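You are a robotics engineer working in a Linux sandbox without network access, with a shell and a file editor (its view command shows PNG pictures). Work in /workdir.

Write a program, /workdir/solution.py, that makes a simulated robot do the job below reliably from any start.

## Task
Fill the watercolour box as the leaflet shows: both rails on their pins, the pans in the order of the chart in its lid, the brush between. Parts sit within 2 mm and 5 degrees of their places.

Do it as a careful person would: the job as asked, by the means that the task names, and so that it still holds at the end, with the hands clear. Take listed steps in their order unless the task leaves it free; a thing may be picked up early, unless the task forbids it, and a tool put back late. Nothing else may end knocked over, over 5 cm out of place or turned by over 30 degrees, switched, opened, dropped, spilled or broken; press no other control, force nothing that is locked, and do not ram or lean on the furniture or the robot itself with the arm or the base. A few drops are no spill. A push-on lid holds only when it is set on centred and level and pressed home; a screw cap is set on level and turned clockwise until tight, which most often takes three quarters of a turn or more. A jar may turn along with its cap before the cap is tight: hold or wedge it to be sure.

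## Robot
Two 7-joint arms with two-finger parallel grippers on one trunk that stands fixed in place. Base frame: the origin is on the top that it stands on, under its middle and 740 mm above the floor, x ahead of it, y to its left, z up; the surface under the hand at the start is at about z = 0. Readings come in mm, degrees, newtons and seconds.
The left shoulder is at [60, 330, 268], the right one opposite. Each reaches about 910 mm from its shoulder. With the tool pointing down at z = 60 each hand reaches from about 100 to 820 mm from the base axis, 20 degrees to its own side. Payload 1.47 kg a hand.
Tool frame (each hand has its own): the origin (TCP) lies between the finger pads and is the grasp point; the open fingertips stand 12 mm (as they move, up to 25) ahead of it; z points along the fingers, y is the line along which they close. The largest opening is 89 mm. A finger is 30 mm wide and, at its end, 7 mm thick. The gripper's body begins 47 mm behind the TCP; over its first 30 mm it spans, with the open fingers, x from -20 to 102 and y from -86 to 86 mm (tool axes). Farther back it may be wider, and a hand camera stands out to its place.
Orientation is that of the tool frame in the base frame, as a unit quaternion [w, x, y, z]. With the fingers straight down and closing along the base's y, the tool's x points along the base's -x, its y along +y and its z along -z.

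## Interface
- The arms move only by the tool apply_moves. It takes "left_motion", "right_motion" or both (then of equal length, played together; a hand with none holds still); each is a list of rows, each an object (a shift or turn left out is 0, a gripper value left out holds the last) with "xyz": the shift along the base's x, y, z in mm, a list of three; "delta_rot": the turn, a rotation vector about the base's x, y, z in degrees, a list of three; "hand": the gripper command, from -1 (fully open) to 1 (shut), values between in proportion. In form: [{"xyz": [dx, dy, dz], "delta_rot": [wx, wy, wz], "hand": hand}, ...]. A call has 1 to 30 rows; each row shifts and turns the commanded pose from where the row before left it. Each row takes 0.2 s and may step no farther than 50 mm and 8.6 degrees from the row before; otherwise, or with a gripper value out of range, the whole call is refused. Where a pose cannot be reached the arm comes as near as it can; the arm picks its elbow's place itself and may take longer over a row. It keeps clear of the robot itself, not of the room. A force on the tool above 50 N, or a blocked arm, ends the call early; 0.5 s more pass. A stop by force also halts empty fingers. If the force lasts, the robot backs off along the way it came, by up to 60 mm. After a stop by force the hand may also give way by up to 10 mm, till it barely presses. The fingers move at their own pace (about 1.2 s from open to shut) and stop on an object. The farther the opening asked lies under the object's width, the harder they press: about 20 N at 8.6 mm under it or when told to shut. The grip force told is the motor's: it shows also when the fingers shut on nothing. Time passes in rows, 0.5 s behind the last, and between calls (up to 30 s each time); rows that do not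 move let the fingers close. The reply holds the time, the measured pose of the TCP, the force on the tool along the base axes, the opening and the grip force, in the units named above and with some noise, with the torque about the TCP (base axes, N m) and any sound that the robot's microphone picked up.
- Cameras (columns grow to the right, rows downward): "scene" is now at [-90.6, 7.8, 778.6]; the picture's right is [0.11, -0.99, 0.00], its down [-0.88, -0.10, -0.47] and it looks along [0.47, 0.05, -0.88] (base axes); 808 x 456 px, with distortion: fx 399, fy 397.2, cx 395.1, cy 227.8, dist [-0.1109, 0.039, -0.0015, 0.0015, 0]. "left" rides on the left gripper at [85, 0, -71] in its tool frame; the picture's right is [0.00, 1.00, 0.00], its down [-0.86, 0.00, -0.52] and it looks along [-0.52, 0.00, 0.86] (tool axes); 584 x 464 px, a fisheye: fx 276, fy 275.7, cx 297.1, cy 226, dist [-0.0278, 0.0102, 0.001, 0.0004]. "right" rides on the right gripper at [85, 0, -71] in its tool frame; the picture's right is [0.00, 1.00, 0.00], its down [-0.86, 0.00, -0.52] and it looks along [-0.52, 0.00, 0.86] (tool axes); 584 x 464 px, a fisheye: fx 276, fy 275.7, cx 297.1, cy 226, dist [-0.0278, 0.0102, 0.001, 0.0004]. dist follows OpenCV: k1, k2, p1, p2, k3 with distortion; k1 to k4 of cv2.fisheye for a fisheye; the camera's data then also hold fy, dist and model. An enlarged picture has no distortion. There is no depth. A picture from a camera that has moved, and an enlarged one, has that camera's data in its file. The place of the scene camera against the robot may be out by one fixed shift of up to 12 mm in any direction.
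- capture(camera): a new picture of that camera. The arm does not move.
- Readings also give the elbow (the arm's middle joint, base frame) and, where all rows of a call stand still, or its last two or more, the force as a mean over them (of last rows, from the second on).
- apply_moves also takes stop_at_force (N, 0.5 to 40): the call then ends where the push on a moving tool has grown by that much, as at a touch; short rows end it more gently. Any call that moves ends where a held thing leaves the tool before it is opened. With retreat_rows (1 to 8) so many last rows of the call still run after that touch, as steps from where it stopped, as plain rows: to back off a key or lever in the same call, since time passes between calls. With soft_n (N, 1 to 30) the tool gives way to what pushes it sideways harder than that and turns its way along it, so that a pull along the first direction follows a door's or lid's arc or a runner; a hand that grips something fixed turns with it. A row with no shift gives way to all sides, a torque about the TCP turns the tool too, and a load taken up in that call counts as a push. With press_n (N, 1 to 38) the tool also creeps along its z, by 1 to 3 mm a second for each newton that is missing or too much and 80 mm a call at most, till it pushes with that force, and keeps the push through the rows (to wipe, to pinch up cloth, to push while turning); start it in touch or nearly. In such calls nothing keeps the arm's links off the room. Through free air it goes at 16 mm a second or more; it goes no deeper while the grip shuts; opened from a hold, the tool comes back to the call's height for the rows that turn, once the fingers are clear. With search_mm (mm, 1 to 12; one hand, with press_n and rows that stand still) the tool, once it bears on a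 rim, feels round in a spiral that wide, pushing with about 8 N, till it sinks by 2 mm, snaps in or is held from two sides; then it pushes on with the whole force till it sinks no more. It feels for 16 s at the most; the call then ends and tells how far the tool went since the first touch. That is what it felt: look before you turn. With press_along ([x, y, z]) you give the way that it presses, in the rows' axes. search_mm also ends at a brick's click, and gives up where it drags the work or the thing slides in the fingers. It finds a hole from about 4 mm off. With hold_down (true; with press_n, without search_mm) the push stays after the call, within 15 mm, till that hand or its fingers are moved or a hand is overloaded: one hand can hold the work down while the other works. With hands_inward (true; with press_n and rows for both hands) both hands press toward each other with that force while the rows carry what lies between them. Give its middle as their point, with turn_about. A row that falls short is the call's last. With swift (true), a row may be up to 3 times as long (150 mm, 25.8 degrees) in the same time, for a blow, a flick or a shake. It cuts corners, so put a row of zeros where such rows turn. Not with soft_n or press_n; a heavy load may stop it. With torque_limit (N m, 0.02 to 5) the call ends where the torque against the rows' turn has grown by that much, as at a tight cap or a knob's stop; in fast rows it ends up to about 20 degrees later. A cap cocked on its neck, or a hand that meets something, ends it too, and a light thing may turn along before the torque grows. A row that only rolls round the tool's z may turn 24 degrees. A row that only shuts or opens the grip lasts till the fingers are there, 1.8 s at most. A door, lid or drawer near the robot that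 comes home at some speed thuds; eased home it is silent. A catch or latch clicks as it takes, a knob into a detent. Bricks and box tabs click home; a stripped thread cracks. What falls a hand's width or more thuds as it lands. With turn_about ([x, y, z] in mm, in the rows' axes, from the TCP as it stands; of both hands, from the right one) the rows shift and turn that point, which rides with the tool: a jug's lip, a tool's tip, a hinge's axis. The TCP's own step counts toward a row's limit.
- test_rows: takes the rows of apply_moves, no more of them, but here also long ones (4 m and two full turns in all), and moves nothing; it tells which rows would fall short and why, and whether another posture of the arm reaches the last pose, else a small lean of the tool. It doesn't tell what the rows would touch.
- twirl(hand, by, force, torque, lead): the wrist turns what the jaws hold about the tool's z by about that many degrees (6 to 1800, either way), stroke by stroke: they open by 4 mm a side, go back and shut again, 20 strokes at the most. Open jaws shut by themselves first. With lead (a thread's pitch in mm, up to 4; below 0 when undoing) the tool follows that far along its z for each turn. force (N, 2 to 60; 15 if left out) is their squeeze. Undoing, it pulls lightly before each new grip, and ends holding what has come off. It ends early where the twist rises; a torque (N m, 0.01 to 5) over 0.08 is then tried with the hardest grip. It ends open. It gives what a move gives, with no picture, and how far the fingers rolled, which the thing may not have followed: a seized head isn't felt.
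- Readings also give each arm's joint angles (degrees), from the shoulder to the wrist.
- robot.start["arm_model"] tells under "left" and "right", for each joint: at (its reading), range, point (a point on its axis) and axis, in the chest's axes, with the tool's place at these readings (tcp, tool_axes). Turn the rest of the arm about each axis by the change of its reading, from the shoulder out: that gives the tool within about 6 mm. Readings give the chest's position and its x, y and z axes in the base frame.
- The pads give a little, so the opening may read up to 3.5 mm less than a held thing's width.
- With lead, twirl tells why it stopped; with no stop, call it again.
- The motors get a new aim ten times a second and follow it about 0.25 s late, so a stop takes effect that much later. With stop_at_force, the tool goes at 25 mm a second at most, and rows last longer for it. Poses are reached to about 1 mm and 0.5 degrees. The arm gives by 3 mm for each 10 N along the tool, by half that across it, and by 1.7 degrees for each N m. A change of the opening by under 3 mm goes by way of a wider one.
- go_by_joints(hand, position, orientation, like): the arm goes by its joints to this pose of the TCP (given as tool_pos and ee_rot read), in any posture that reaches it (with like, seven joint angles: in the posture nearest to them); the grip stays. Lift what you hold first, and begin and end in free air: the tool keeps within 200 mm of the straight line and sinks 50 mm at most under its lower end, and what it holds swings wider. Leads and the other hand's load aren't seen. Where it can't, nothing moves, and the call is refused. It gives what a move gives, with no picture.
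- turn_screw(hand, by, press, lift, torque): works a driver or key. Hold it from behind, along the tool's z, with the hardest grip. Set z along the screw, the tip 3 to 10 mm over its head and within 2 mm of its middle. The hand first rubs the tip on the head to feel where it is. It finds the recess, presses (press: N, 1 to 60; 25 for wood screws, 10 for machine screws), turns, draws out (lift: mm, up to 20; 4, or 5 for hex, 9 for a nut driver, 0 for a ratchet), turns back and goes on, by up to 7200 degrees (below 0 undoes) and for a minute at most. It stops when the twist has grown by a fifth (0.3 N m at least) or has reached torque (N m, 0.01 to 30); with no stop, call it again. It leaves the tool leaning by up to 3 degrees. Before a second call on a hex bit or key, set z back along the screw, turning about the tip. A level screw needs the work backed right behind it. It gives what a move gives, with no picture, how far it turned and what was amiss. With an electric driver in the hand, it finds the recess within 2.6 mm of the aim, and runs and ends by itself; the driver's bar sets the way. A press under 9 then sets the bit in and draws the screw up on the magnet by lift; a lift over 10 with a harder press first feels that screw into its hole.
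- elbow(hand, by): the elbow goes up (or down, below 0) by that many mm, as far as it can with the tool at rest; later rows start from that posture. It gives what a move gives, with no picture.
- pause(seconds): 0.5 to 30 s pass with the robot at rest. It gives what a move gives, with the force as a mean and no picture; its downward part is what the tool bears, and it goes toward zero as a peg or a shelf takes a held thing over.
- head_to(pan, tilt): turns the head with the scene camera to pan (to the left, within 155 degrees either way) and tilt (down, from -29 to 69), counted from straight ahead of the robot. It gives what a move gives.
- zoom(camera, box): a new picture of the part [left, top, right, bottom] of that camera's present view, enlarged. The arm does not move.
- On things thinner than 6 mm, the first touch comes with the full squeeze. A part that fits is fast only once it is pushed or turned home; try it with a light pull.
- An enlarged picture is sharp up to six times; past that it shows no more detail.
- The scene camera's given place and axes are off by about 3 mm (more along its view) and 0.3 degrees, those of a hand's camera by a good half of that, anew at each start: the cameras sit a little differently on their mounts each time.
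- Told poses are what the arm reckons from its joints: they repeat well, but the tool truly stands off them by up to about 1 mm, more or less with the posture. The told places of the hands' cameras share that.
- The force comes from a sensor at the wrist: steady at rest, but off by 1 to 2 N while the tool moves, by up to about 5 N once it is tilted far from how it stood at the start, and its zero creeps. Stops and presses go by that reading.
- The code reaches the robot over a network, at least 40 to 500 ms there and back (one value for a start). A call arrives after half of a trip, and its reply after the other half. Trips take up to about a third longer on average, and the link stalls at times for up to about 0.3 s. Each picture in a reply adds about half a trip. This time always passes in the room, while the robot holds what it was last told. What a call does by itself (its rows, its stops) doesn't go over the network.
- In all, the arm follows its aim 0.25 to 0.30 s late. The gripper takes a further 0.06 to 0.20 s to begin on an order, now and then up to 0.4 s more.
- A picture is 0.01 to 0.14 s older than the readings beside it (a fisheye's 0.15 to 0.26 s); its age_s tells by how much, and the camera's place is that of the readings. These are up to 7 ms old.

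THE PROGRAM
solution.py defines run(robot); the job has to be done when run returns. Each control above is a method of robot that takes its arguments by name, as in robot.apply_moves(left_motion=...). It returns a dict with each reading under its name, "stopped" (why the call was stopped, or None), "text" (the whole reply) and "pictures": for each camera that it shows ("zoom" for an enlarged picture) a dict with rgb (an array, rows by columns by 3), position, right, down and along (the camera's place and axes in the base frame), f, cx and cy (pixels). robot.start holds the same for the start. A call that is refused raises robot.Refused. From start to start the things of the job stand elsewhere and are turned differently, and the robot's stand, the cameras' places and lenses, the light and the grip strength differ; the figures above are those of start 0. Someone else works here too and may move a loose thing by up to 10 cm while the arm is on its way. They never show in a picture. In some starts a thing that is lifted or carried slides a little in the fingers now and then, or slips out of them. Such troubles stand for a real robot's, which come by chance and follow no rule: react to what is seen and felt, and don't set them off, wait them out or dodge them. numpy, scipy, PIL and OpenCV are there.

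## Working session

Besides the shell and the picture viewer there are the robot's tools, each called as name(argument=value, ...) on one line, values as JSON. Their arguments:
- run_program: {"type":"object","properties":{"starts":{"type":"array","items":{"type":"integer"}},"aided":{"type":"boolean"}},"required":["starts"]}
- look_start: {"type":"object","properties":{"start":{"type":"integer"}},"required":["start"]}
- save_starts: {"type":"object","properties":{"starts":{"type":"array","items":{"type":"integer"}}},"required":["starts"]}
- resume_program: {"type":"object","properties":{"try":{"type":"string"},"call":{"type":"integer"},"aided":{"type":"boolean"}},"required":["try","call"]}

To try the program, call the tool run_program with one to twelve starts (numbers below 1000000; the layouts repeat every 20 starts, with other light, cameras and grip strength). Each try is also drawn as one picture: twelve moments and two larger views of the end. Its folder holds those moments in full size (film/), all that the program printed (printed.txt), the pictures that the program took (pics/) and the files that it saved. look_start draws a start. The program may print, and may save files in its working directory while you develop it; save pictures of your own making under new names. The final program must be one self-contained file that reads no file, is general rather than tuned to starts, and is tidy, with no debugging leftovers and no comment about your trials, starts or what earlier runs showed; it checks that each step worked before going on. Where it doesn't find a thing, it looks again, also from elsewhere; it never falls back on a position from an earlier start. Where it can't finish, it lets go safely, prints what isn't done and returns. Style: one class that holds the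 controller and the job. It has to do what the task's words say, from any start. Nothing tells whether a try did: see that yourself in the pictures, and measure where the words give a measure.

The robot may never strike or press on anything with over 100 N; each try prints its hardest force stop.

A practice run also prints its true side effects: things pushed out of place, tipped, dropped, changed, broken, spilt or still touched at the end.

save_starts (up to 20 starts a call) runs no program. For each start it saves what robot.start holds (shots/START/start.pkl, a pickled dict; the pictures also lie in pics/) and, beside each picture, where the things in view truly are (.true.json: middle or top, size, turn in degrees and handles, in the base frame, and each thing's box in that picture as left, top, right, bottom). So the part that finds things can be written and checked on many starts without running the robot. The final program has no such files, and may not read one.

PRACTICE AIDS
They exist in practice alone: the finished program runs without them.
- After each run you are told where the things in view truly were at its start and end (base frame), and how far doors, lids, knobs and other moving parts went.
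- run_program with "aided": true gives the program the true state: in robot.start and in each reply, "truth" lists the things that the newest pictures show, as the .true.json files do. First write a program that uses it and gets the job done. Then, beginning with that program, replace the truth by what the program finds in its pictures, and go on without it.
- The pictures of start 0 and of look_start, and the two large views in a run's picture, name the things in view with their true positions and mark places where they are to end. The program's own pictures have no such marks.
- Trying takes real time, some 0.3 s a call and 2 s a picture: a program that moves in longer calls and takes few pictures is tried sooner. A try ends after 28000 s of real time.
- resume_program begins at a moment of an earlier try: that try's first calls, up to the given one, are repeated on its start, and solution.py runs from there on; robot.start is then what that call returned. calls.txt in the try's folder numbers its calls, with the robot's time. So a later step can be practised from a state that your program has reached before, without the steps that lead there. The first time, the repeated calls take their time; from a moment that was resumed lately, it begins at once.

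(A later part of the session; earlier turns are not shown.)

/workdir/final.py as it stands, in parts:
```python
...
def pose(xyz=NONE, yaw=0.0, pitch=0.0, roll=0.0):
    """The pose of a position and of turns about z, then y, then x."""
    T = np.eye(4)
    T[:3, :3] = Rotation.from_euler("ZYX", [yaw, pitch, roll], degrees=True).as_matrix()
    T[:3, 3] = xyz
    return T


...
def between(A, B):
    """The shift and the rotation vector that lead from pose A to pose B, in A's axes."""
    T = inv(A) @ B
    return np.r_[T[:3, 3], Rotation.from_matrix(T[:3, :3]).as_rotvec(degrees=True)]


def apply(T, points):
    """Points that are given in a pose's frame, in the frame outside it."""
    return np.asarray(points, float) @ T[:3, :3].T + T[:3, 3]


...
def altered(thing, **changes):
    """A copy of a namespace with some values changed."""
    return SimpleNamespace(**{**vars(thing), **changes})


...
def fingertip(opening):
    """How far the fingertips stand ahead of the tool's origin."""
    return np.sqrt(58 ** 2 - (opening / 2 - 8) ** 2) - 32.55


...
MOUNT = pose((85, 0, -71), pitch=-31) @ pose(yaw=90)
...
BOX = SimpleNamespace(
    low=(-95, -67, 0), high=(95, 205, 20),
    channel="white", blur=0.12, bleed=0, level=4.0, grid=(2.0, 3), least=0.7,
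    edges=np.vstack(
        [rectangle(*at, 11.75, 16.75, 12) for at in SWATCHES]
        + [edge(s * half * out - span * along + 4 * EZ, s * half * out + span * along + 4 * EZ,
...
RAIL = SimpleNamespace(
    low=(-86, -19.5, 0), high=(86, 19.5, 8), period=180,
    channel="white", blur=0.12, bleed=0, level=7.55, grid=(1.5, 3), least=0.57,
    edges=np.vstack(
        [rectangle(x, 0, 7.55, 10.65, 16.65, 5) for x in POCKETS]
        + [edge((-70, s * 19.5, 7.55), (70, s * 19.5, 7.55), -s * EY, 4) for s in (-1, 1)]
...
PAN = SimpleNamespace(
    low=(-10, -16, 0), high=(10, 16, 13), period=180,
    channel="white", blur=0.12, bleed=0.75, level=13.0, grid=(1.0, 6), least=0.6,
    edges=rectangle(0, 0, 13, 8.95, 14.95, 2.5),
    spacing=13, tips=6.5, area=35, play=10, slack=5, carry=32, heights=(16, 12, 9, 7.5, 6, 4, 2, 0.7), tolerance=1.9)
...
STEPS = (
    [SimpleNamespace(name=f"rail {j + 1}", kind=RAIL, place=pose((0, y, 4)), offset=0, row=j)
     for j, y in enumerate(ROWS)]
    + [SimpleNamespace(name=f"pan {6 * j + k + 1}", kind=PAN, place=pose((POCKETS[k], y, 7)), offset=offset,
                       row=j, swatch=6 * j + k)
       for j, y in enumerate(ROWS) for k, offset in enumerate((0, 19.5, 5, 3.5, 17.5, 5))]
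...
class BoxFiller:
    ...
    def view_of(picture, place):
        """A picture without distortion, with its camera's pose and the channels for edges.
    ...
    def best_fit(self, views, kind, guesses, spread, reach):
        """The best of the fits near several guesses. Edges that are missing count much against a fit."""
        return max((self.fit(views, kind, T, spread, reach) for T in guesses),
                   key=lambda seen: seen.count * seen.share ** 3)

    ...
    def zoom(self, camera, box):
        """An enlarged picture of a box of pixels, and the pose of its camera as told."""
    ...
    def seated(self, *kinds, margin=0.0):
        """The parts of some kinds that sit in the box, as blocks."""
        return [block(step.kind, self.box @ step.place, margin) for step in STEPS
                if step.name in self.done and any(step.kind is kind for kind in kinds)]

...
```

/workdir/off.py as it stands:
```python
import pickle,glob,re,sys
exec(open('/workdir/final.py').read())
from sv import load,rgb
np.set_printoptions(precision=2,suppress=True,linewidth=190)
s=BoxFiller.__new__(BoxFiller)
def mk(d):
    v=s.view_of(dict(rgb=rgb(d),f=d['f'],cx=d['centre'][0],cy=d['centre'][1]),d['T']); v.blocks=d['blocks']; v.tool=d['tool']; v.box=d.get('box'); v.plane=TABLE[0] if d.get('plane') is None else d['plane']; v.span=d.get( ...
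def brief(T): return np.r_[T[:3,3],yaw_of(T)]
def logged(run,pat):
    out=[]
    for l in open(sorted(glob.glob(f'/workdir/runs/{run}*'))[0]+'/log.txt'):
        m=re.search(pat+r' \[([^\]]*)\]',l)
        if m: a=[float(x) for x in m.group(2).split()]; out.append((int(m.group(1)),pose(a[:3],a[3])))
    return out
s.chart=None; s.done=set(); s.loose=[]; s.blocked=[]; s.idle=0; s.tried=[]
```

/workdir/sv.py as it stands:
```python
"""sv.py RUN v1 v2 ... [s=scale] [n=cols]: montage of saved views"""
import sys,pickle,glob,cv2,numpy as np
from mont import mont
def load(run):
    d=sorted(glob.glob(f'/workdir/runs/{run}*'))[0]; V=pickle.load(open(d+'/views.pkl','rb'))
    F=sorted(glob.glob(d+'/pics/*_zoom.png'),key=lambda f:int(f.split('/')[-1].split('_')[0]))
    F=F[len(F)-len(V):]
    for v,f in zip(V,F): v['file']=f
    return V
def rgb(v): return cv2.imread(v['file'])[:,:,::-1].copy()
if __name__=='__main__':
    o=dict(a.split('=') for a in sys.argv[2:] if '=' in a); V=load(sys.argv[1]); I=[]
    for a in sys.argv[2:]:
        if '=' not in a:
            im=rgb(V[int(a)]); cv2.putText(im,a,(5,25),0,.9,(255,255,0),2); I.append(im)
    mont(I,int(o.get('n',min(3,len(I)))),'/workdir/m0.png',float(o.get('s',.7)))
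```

View /workdir/m39.png

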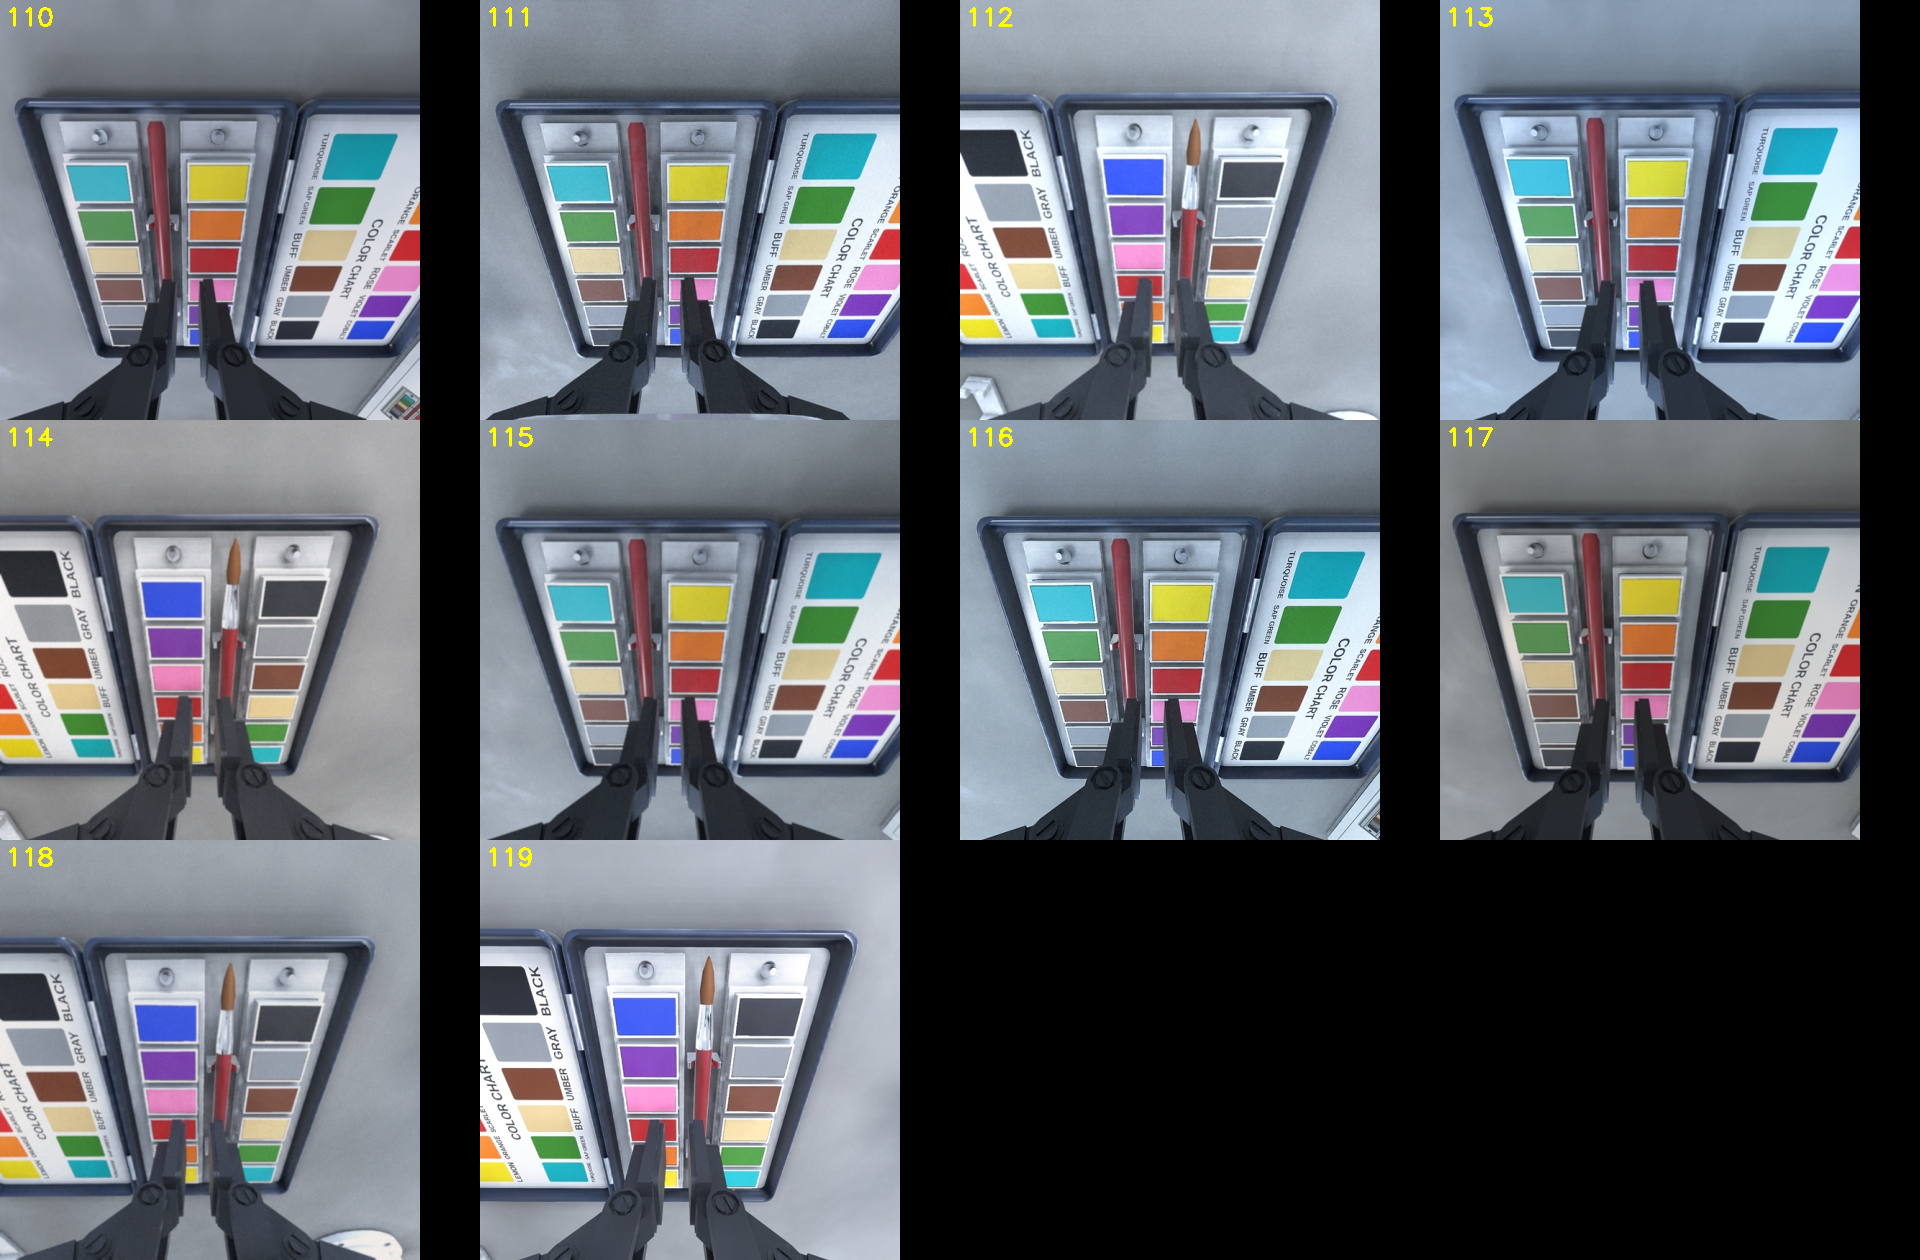

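```bash
cd /workdir && cat > fin3.py <<'E'
from off import *
import json
from multiprocessing import Pool
def vw(f):
    j=json.load(open(f[:-3]+'json')); T=pose(j['position']); T[:3,:3]=Rotation.from_matrix(np.transpose([j[k] for k in ('right','down','along')])).as_matrix()
    v=s.view_of(dict(rgb=cv2.imread(f)[...,::-1],f=j['f'],cx=j['cx'],cy=j['cy']),T); v.tool=T@inv(MOUNT); return v
def own(v,opening):
    tool,half,tip=v.tool,opening/2,fingertip(opening); b=[(tool,(-20,-90,-80),(30,90,-47))]
    for side in (pose(),pose(yaw=180)):
        b+=[(tool@side,(-18,half-2,-20),(18,half+9.5,tip+2)),(tool@side,(-18,half-2,-20),(18,half+15,tip-10)),(tool@side,(-18,half-2,-60),(18,half+40,tip-33))]
    return b
import t38,t39
D={**t38.D,**t39.D}
def one(n):
    fs=sorted(glob.glob(f'runs/03[89]_start{n}/pics/*zoom.png')); x,y,a=D[n][0]
    s.box=pose((x,y,0),a); s.done={st.name for st in STEPS}; out=[]
    v=vw(fs[-2]); o=own(v,12.5)
    b=s.best_fit([altered(v,blocks=o+s.seated(RAIL,PAN,margin=2))],BOX,[s.box@pose((i,j,0)) for i in (-1.5,0,1.5) for j in (-1.5,0,1.5)],(3,3,3,.4,.4,3),2); box=b.T; O=[]
    for st in STEPS[2:14]:
        P=box@st.place; f=s.best_fit([altered(v,blocks=o)],PAN,[P@pose((x,0,0)) for x in (-1,0,1)],(2,2,.05,.1,.1,2),2)
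        O.append(between(P,f.T)[[0,1,5]] if f.share>.85 and f.count>14 else [np.nan]*3)
    O=np.array(O); d=np.hypot(O[:,0],O[:,1])
    return f'{n} box {b.share:.2f} {brief(box)} max {np.nanmax(d):.2f} yaw {np.nanmax(np.abs(O[:,2])):.1f} d {d.round(1)}'+('\n'+str(O.T) if n in (115,116) else '')
for r in Pool(4).map(one,range(100,120)): print(r)
E
python3 fin3.py | tail -27
```

```text
119 max 1.00 at 14 mean [ 0.07 -0.  ] rows [ 0.29 -0.11] [0.05 0.09] brush [-1.    0.07]
100 box 0.96 [ 308.06   75.54    0.92 -100.52] max 0.92 yaw 0.4 d [0.6 0.8 0.4 nan nan nan 0.9 0.8 nan 0.9 nan nan]
101 box 1.00 [273.94  60.9   -1.71 -88.89] max 0.57 yaw 0.6 d [nan nan nan 0.2 0.4 0.1 nan 0.4 0.4 0.6 0.5 0.3]
102 box 1.00 [267.26  30.09   2.53 -86.76] max 0.82 yaw 0.2 d [nan nan nan 0.5 0.6 0.1 nan nan 0.8 0.8 0.6 0.8]
103 box 0.98 [278.47  46.     1.13 -83.19] max 1.22 yaw 0.6 d [1.2 1.  0.6 nan nan nan 0.8 0.6 0.6 0.6 nan nan]
104 box 0.99 [243.85  39.5    0.92 -67.69] max 1.08 yaw 0.3 d [nan nan nan 0.7 0.8 0.7 nan nan 0.6 1.  1.1 0.8]
105 box 0.98 [315.5   58.69  -0.13 -99.96] max 0.76 yaw 0.6 d [0.5 0.2 0.7 nan nan nan 0.5 0.8 0.7 0.5 nan nan]
106 box 1.00 [284.83  53.85   2.52 -95.2 ] max 0.87 yaw 0.4 d [0.8 0.8 0.9 nan nan nan 0.4 0.2 0.4 0.3 nan nan]
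107 box 0.98 [273.16  70.24  -1.12 -96.41] max 1.21 yaw 0.4 d [0.8 0.5 0.6 nan nan nan 1.2 0.8 1.1 0.9 nan nan]
108 box 1.00 [300.33  67.45  -0.69 -92.58] max 0.80 yaw 0.3 d [0.2 0.3 0.4 nan nan nan 0.8 0.1 0.5 0.7 nan nan]
109 box 1.00 [264.09  32.55  -0.52 -86.03] max 1.15 yaw 0.4 d [nan nan nan 0.5 0.9 0.9 nan 0.5 0.4 0.7 1.1 0.7]
110 box 1.00 [301.89  69.88  -3.04 -88.66] max 0.61 yaw 0.1 d [0.1 0.3 0.3 nan nan nan 0.4 0.6 0.3 0.4 0.6 nan]
111 box 1.00 [235.22  51.39  -4.65 -95.52] max 0.64 yaw 0.2 d [0.2 0.4 0.3 nan nan nan 0.3 0.6 0.2 0.6 nan nan]
112 box 1.00 [288.22  64.77  -0.63 -86.05] max 1.24 yaw 0.7 d [nan nan nan 0.7 1.2 1.1 nan nan 0.8 1.1 0.7 1. ]
113 box 1.00 [262.27  81.1    1.17 -90.32] max 1.27 yaw 0.3 d [0.6 0.8 0.2 nan nan nan 1.3 1.2 0.8 0.6 nan nan]
114 box 1.00 [268.61  56.27   0.19 -84.92] max 0.96 yaw 0.2 d [nan nan nan 0.5 0.2 0.2 nan nan 0.6 1.  0.8 0.7]
115 box 1.00 [285.63  58.99  -0.53 -96.78] max 3.46 yaw 0.5 d [0.6 1.1 0.6 nan nan nan 0.5 0.8 0.8 0.7 3.5 nan]
[[ 0.46  0.79  0.58   nan   nan   nan  0.49  0.79  0.75  0.7  -3.46   nan]
 [-0.39 -0.74 -0.27   nan   nan   nan -0.24 -0.3  -0.33  0.18 -0.05   nan]
 [-0.54 -0.29 -0.37   nan   nan   nan -0.27 -0.12  0.18 -0.51 -0.47   nan]]
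116 box 1.00 [312.44  60.86   0.11 -91.78] max 3.52 yaw 0.5 d [0.8 1.  0.4 nan nan nan 0.8 0.8 nan 0.9 3.5 nan]
[[ 0.49  0.68  0.27   nan   nan   nan  0.66  0.63   nan  0.87 -3.51   nan]
 [-0.67 -0.7  -0.29   nan   nan   nan  0.39  0.57   nan -0.11 -0.12   nan]
 [-0.12 -0.11  0.02   nan   nan   nan  0.47 -0.16   nan  0.2   0.15   nan]]
117 box 0.99 [280.46  49.69  -1.68 -92.77] max 1.34 yaw 0.3 d [0.9 0.8 0.8 nan nan nan 0.6 0.6 1.3 0.9 nan nan]
118 box 1.00 [241.64  83.21  -1.93 -89.75] max 1.17 yaw 0.8 d [nan nan nan 0.6 0.9 0.7 nan 1.2 0.7 0.9 0.7 0.3]
119 box 1.00 [255.88  32.37   2.55 -86.24] max 1.10 yaw 0.4 d [nan nan 0.5 0.5 0.7 0.8 nan nan 0.3 0.9 0.8 1.1]
```

```bash
cd /workdir && cat > fin4.py <<'E'
exec(open('fin3.py').read().split('def one')[0])
def one(n):
    fs=sorted(glob.glob(f'runs/03[89]_start{n}/pics/*zoom.png')); x,y,a=D[n][0]
    V=[vw(f) for f in fs[-26:]]; out=[]; box=None; s.box=pose((x,y,0),a); s.done={st.name for st in STEPS}
    for f,v in zip(fs[-26:],V):
        if v.T[2,3]>400: box=None; continue
        q=apply(inv(s.box),v.tool[:3,3])
        if abs(q[1]-15)<5 and abs(q[0])<25 and q[2]<80:
            o=own(v,32)+[(v.tool,(-35,-20,-5),(35,20,35))]
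            b=s.best_fit([altered(v,blocks=o+s.seated(RAIL,PAN,margin=2))],BOX,[s.box@pose((i,j,0)) for i in (-2,0,2) for j in (-2,0,2)],(3,3,3,.2,.2,3),2); box=b.T if b.share>.9 else None
        elif box is not None and 15<q[2]<33 and abs(abs(q[1])-30.5)<5:
            for st in STEPS[8:14]:
                P=box@st.place
                if abs(apply(inv(P),v.tool[:3,3])[0])>42: continue
                g=s.best_fit([altered(v,blocks=own(v,37)[:1]+[(v.tool@sd,(-16.5,18.5,-20),(16.5,30,fingertip(37))) for sd in (pose(),pose(yaw=180))])],PAN,[P@pose((x,0,0)) for x in (-1,0,1)],(2,2,.3,.1,.1,2),2)
                if g.share>.9 and g.count>20: out.append(f'{f[-12:-9]} {st.name} {between(P,g.T)[[0,1,5]]} d {norm(between(P,g.T)[:2]):.2f} n {g.count} z {q[2]:.0f}')
    return f'{n}\n  '+'\n  '.join(out)
for r in Pool(2).map(one,(115,116)): print(r)
E
python3 fin4.py | tail -n +21; python3 - <<'E'
import json,glob
for f in sorted(glob.glob('/workdir/runs/039_start116/pics/*zoom.json'))[-16:]: print(f[-13:],json.load(open(f))['position'])
E
```

```text
115
  
116
  
534_zoom.json [135.8, 168.1, 127.0]
546_zoom.json [330.6, 144.7, 134.9]
548_zoom.json [283.1, 77.1, 134.8]
560_zoom.json [284.0, 91.8, 138.2]
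564_zoom.json [-90.1, 0.1, 778.6]
570_zoom.json [371.3, -117.8, 157.7]
572_zoom.json [370.3, -117.7, 127.8]
583_zoom.json [330.6, 144.3, 134.1]
585_zoom.json [283.0, 66.3, 134.6]
597_zoom.json [283.4, 81.9, 138.4]
602_zoom.json [-90.1, 0.1, 778.6]
607_zoom.json [508.0, 312.1, 164.0]
609_zoom.json [508.3, 310.8, 133.5]
620_zoom.json [330.1, 145.4, 128.9]
632_zoom.json [329.5, 145.0, 138.1]
637_zoom.json [-90.1, 0.1, 778.6]
```

```bash
cd /workdir && sed -i 's/15<q\[2\]<33/65<q[2]<75/' fin4.py && python3 fin4.py | tail -n +21
```

```text
115
  523 pan 9 [1.1  0.11 0.04] d 1.11 n 22 z 67
  523 pan 10 [ 1.07  0.66 -0.27] d 1.26 n 32 z 67
  560 pan 11 [ 1.14  0.57 -0.18] d 1.28 n 32 z 67
  597 pan 11 [ 1.19  0.49 -0.09] d 1.29 n 22 z 67
  597 pan 12 [ 1.17  0.15 -0.13] d 1.18 n 32 z 67
116
  521 pan 9 [ 1.06 -0.24  0.37] d 1.08 n 22 z 67
  521 pan 10 [0.99 0.09 0.4 ] d 0.99 n 32 z 67
  560 pan 11 [0.59 0.57 0.23] d 0.82 n 32 z 67
  597 pan 11 [0.97 0.18 0.2 ] d 0.99 n 22 z 68
  597 pan 12 [0.86 0.58 0.18] d 1.04 n 32 z 68
```

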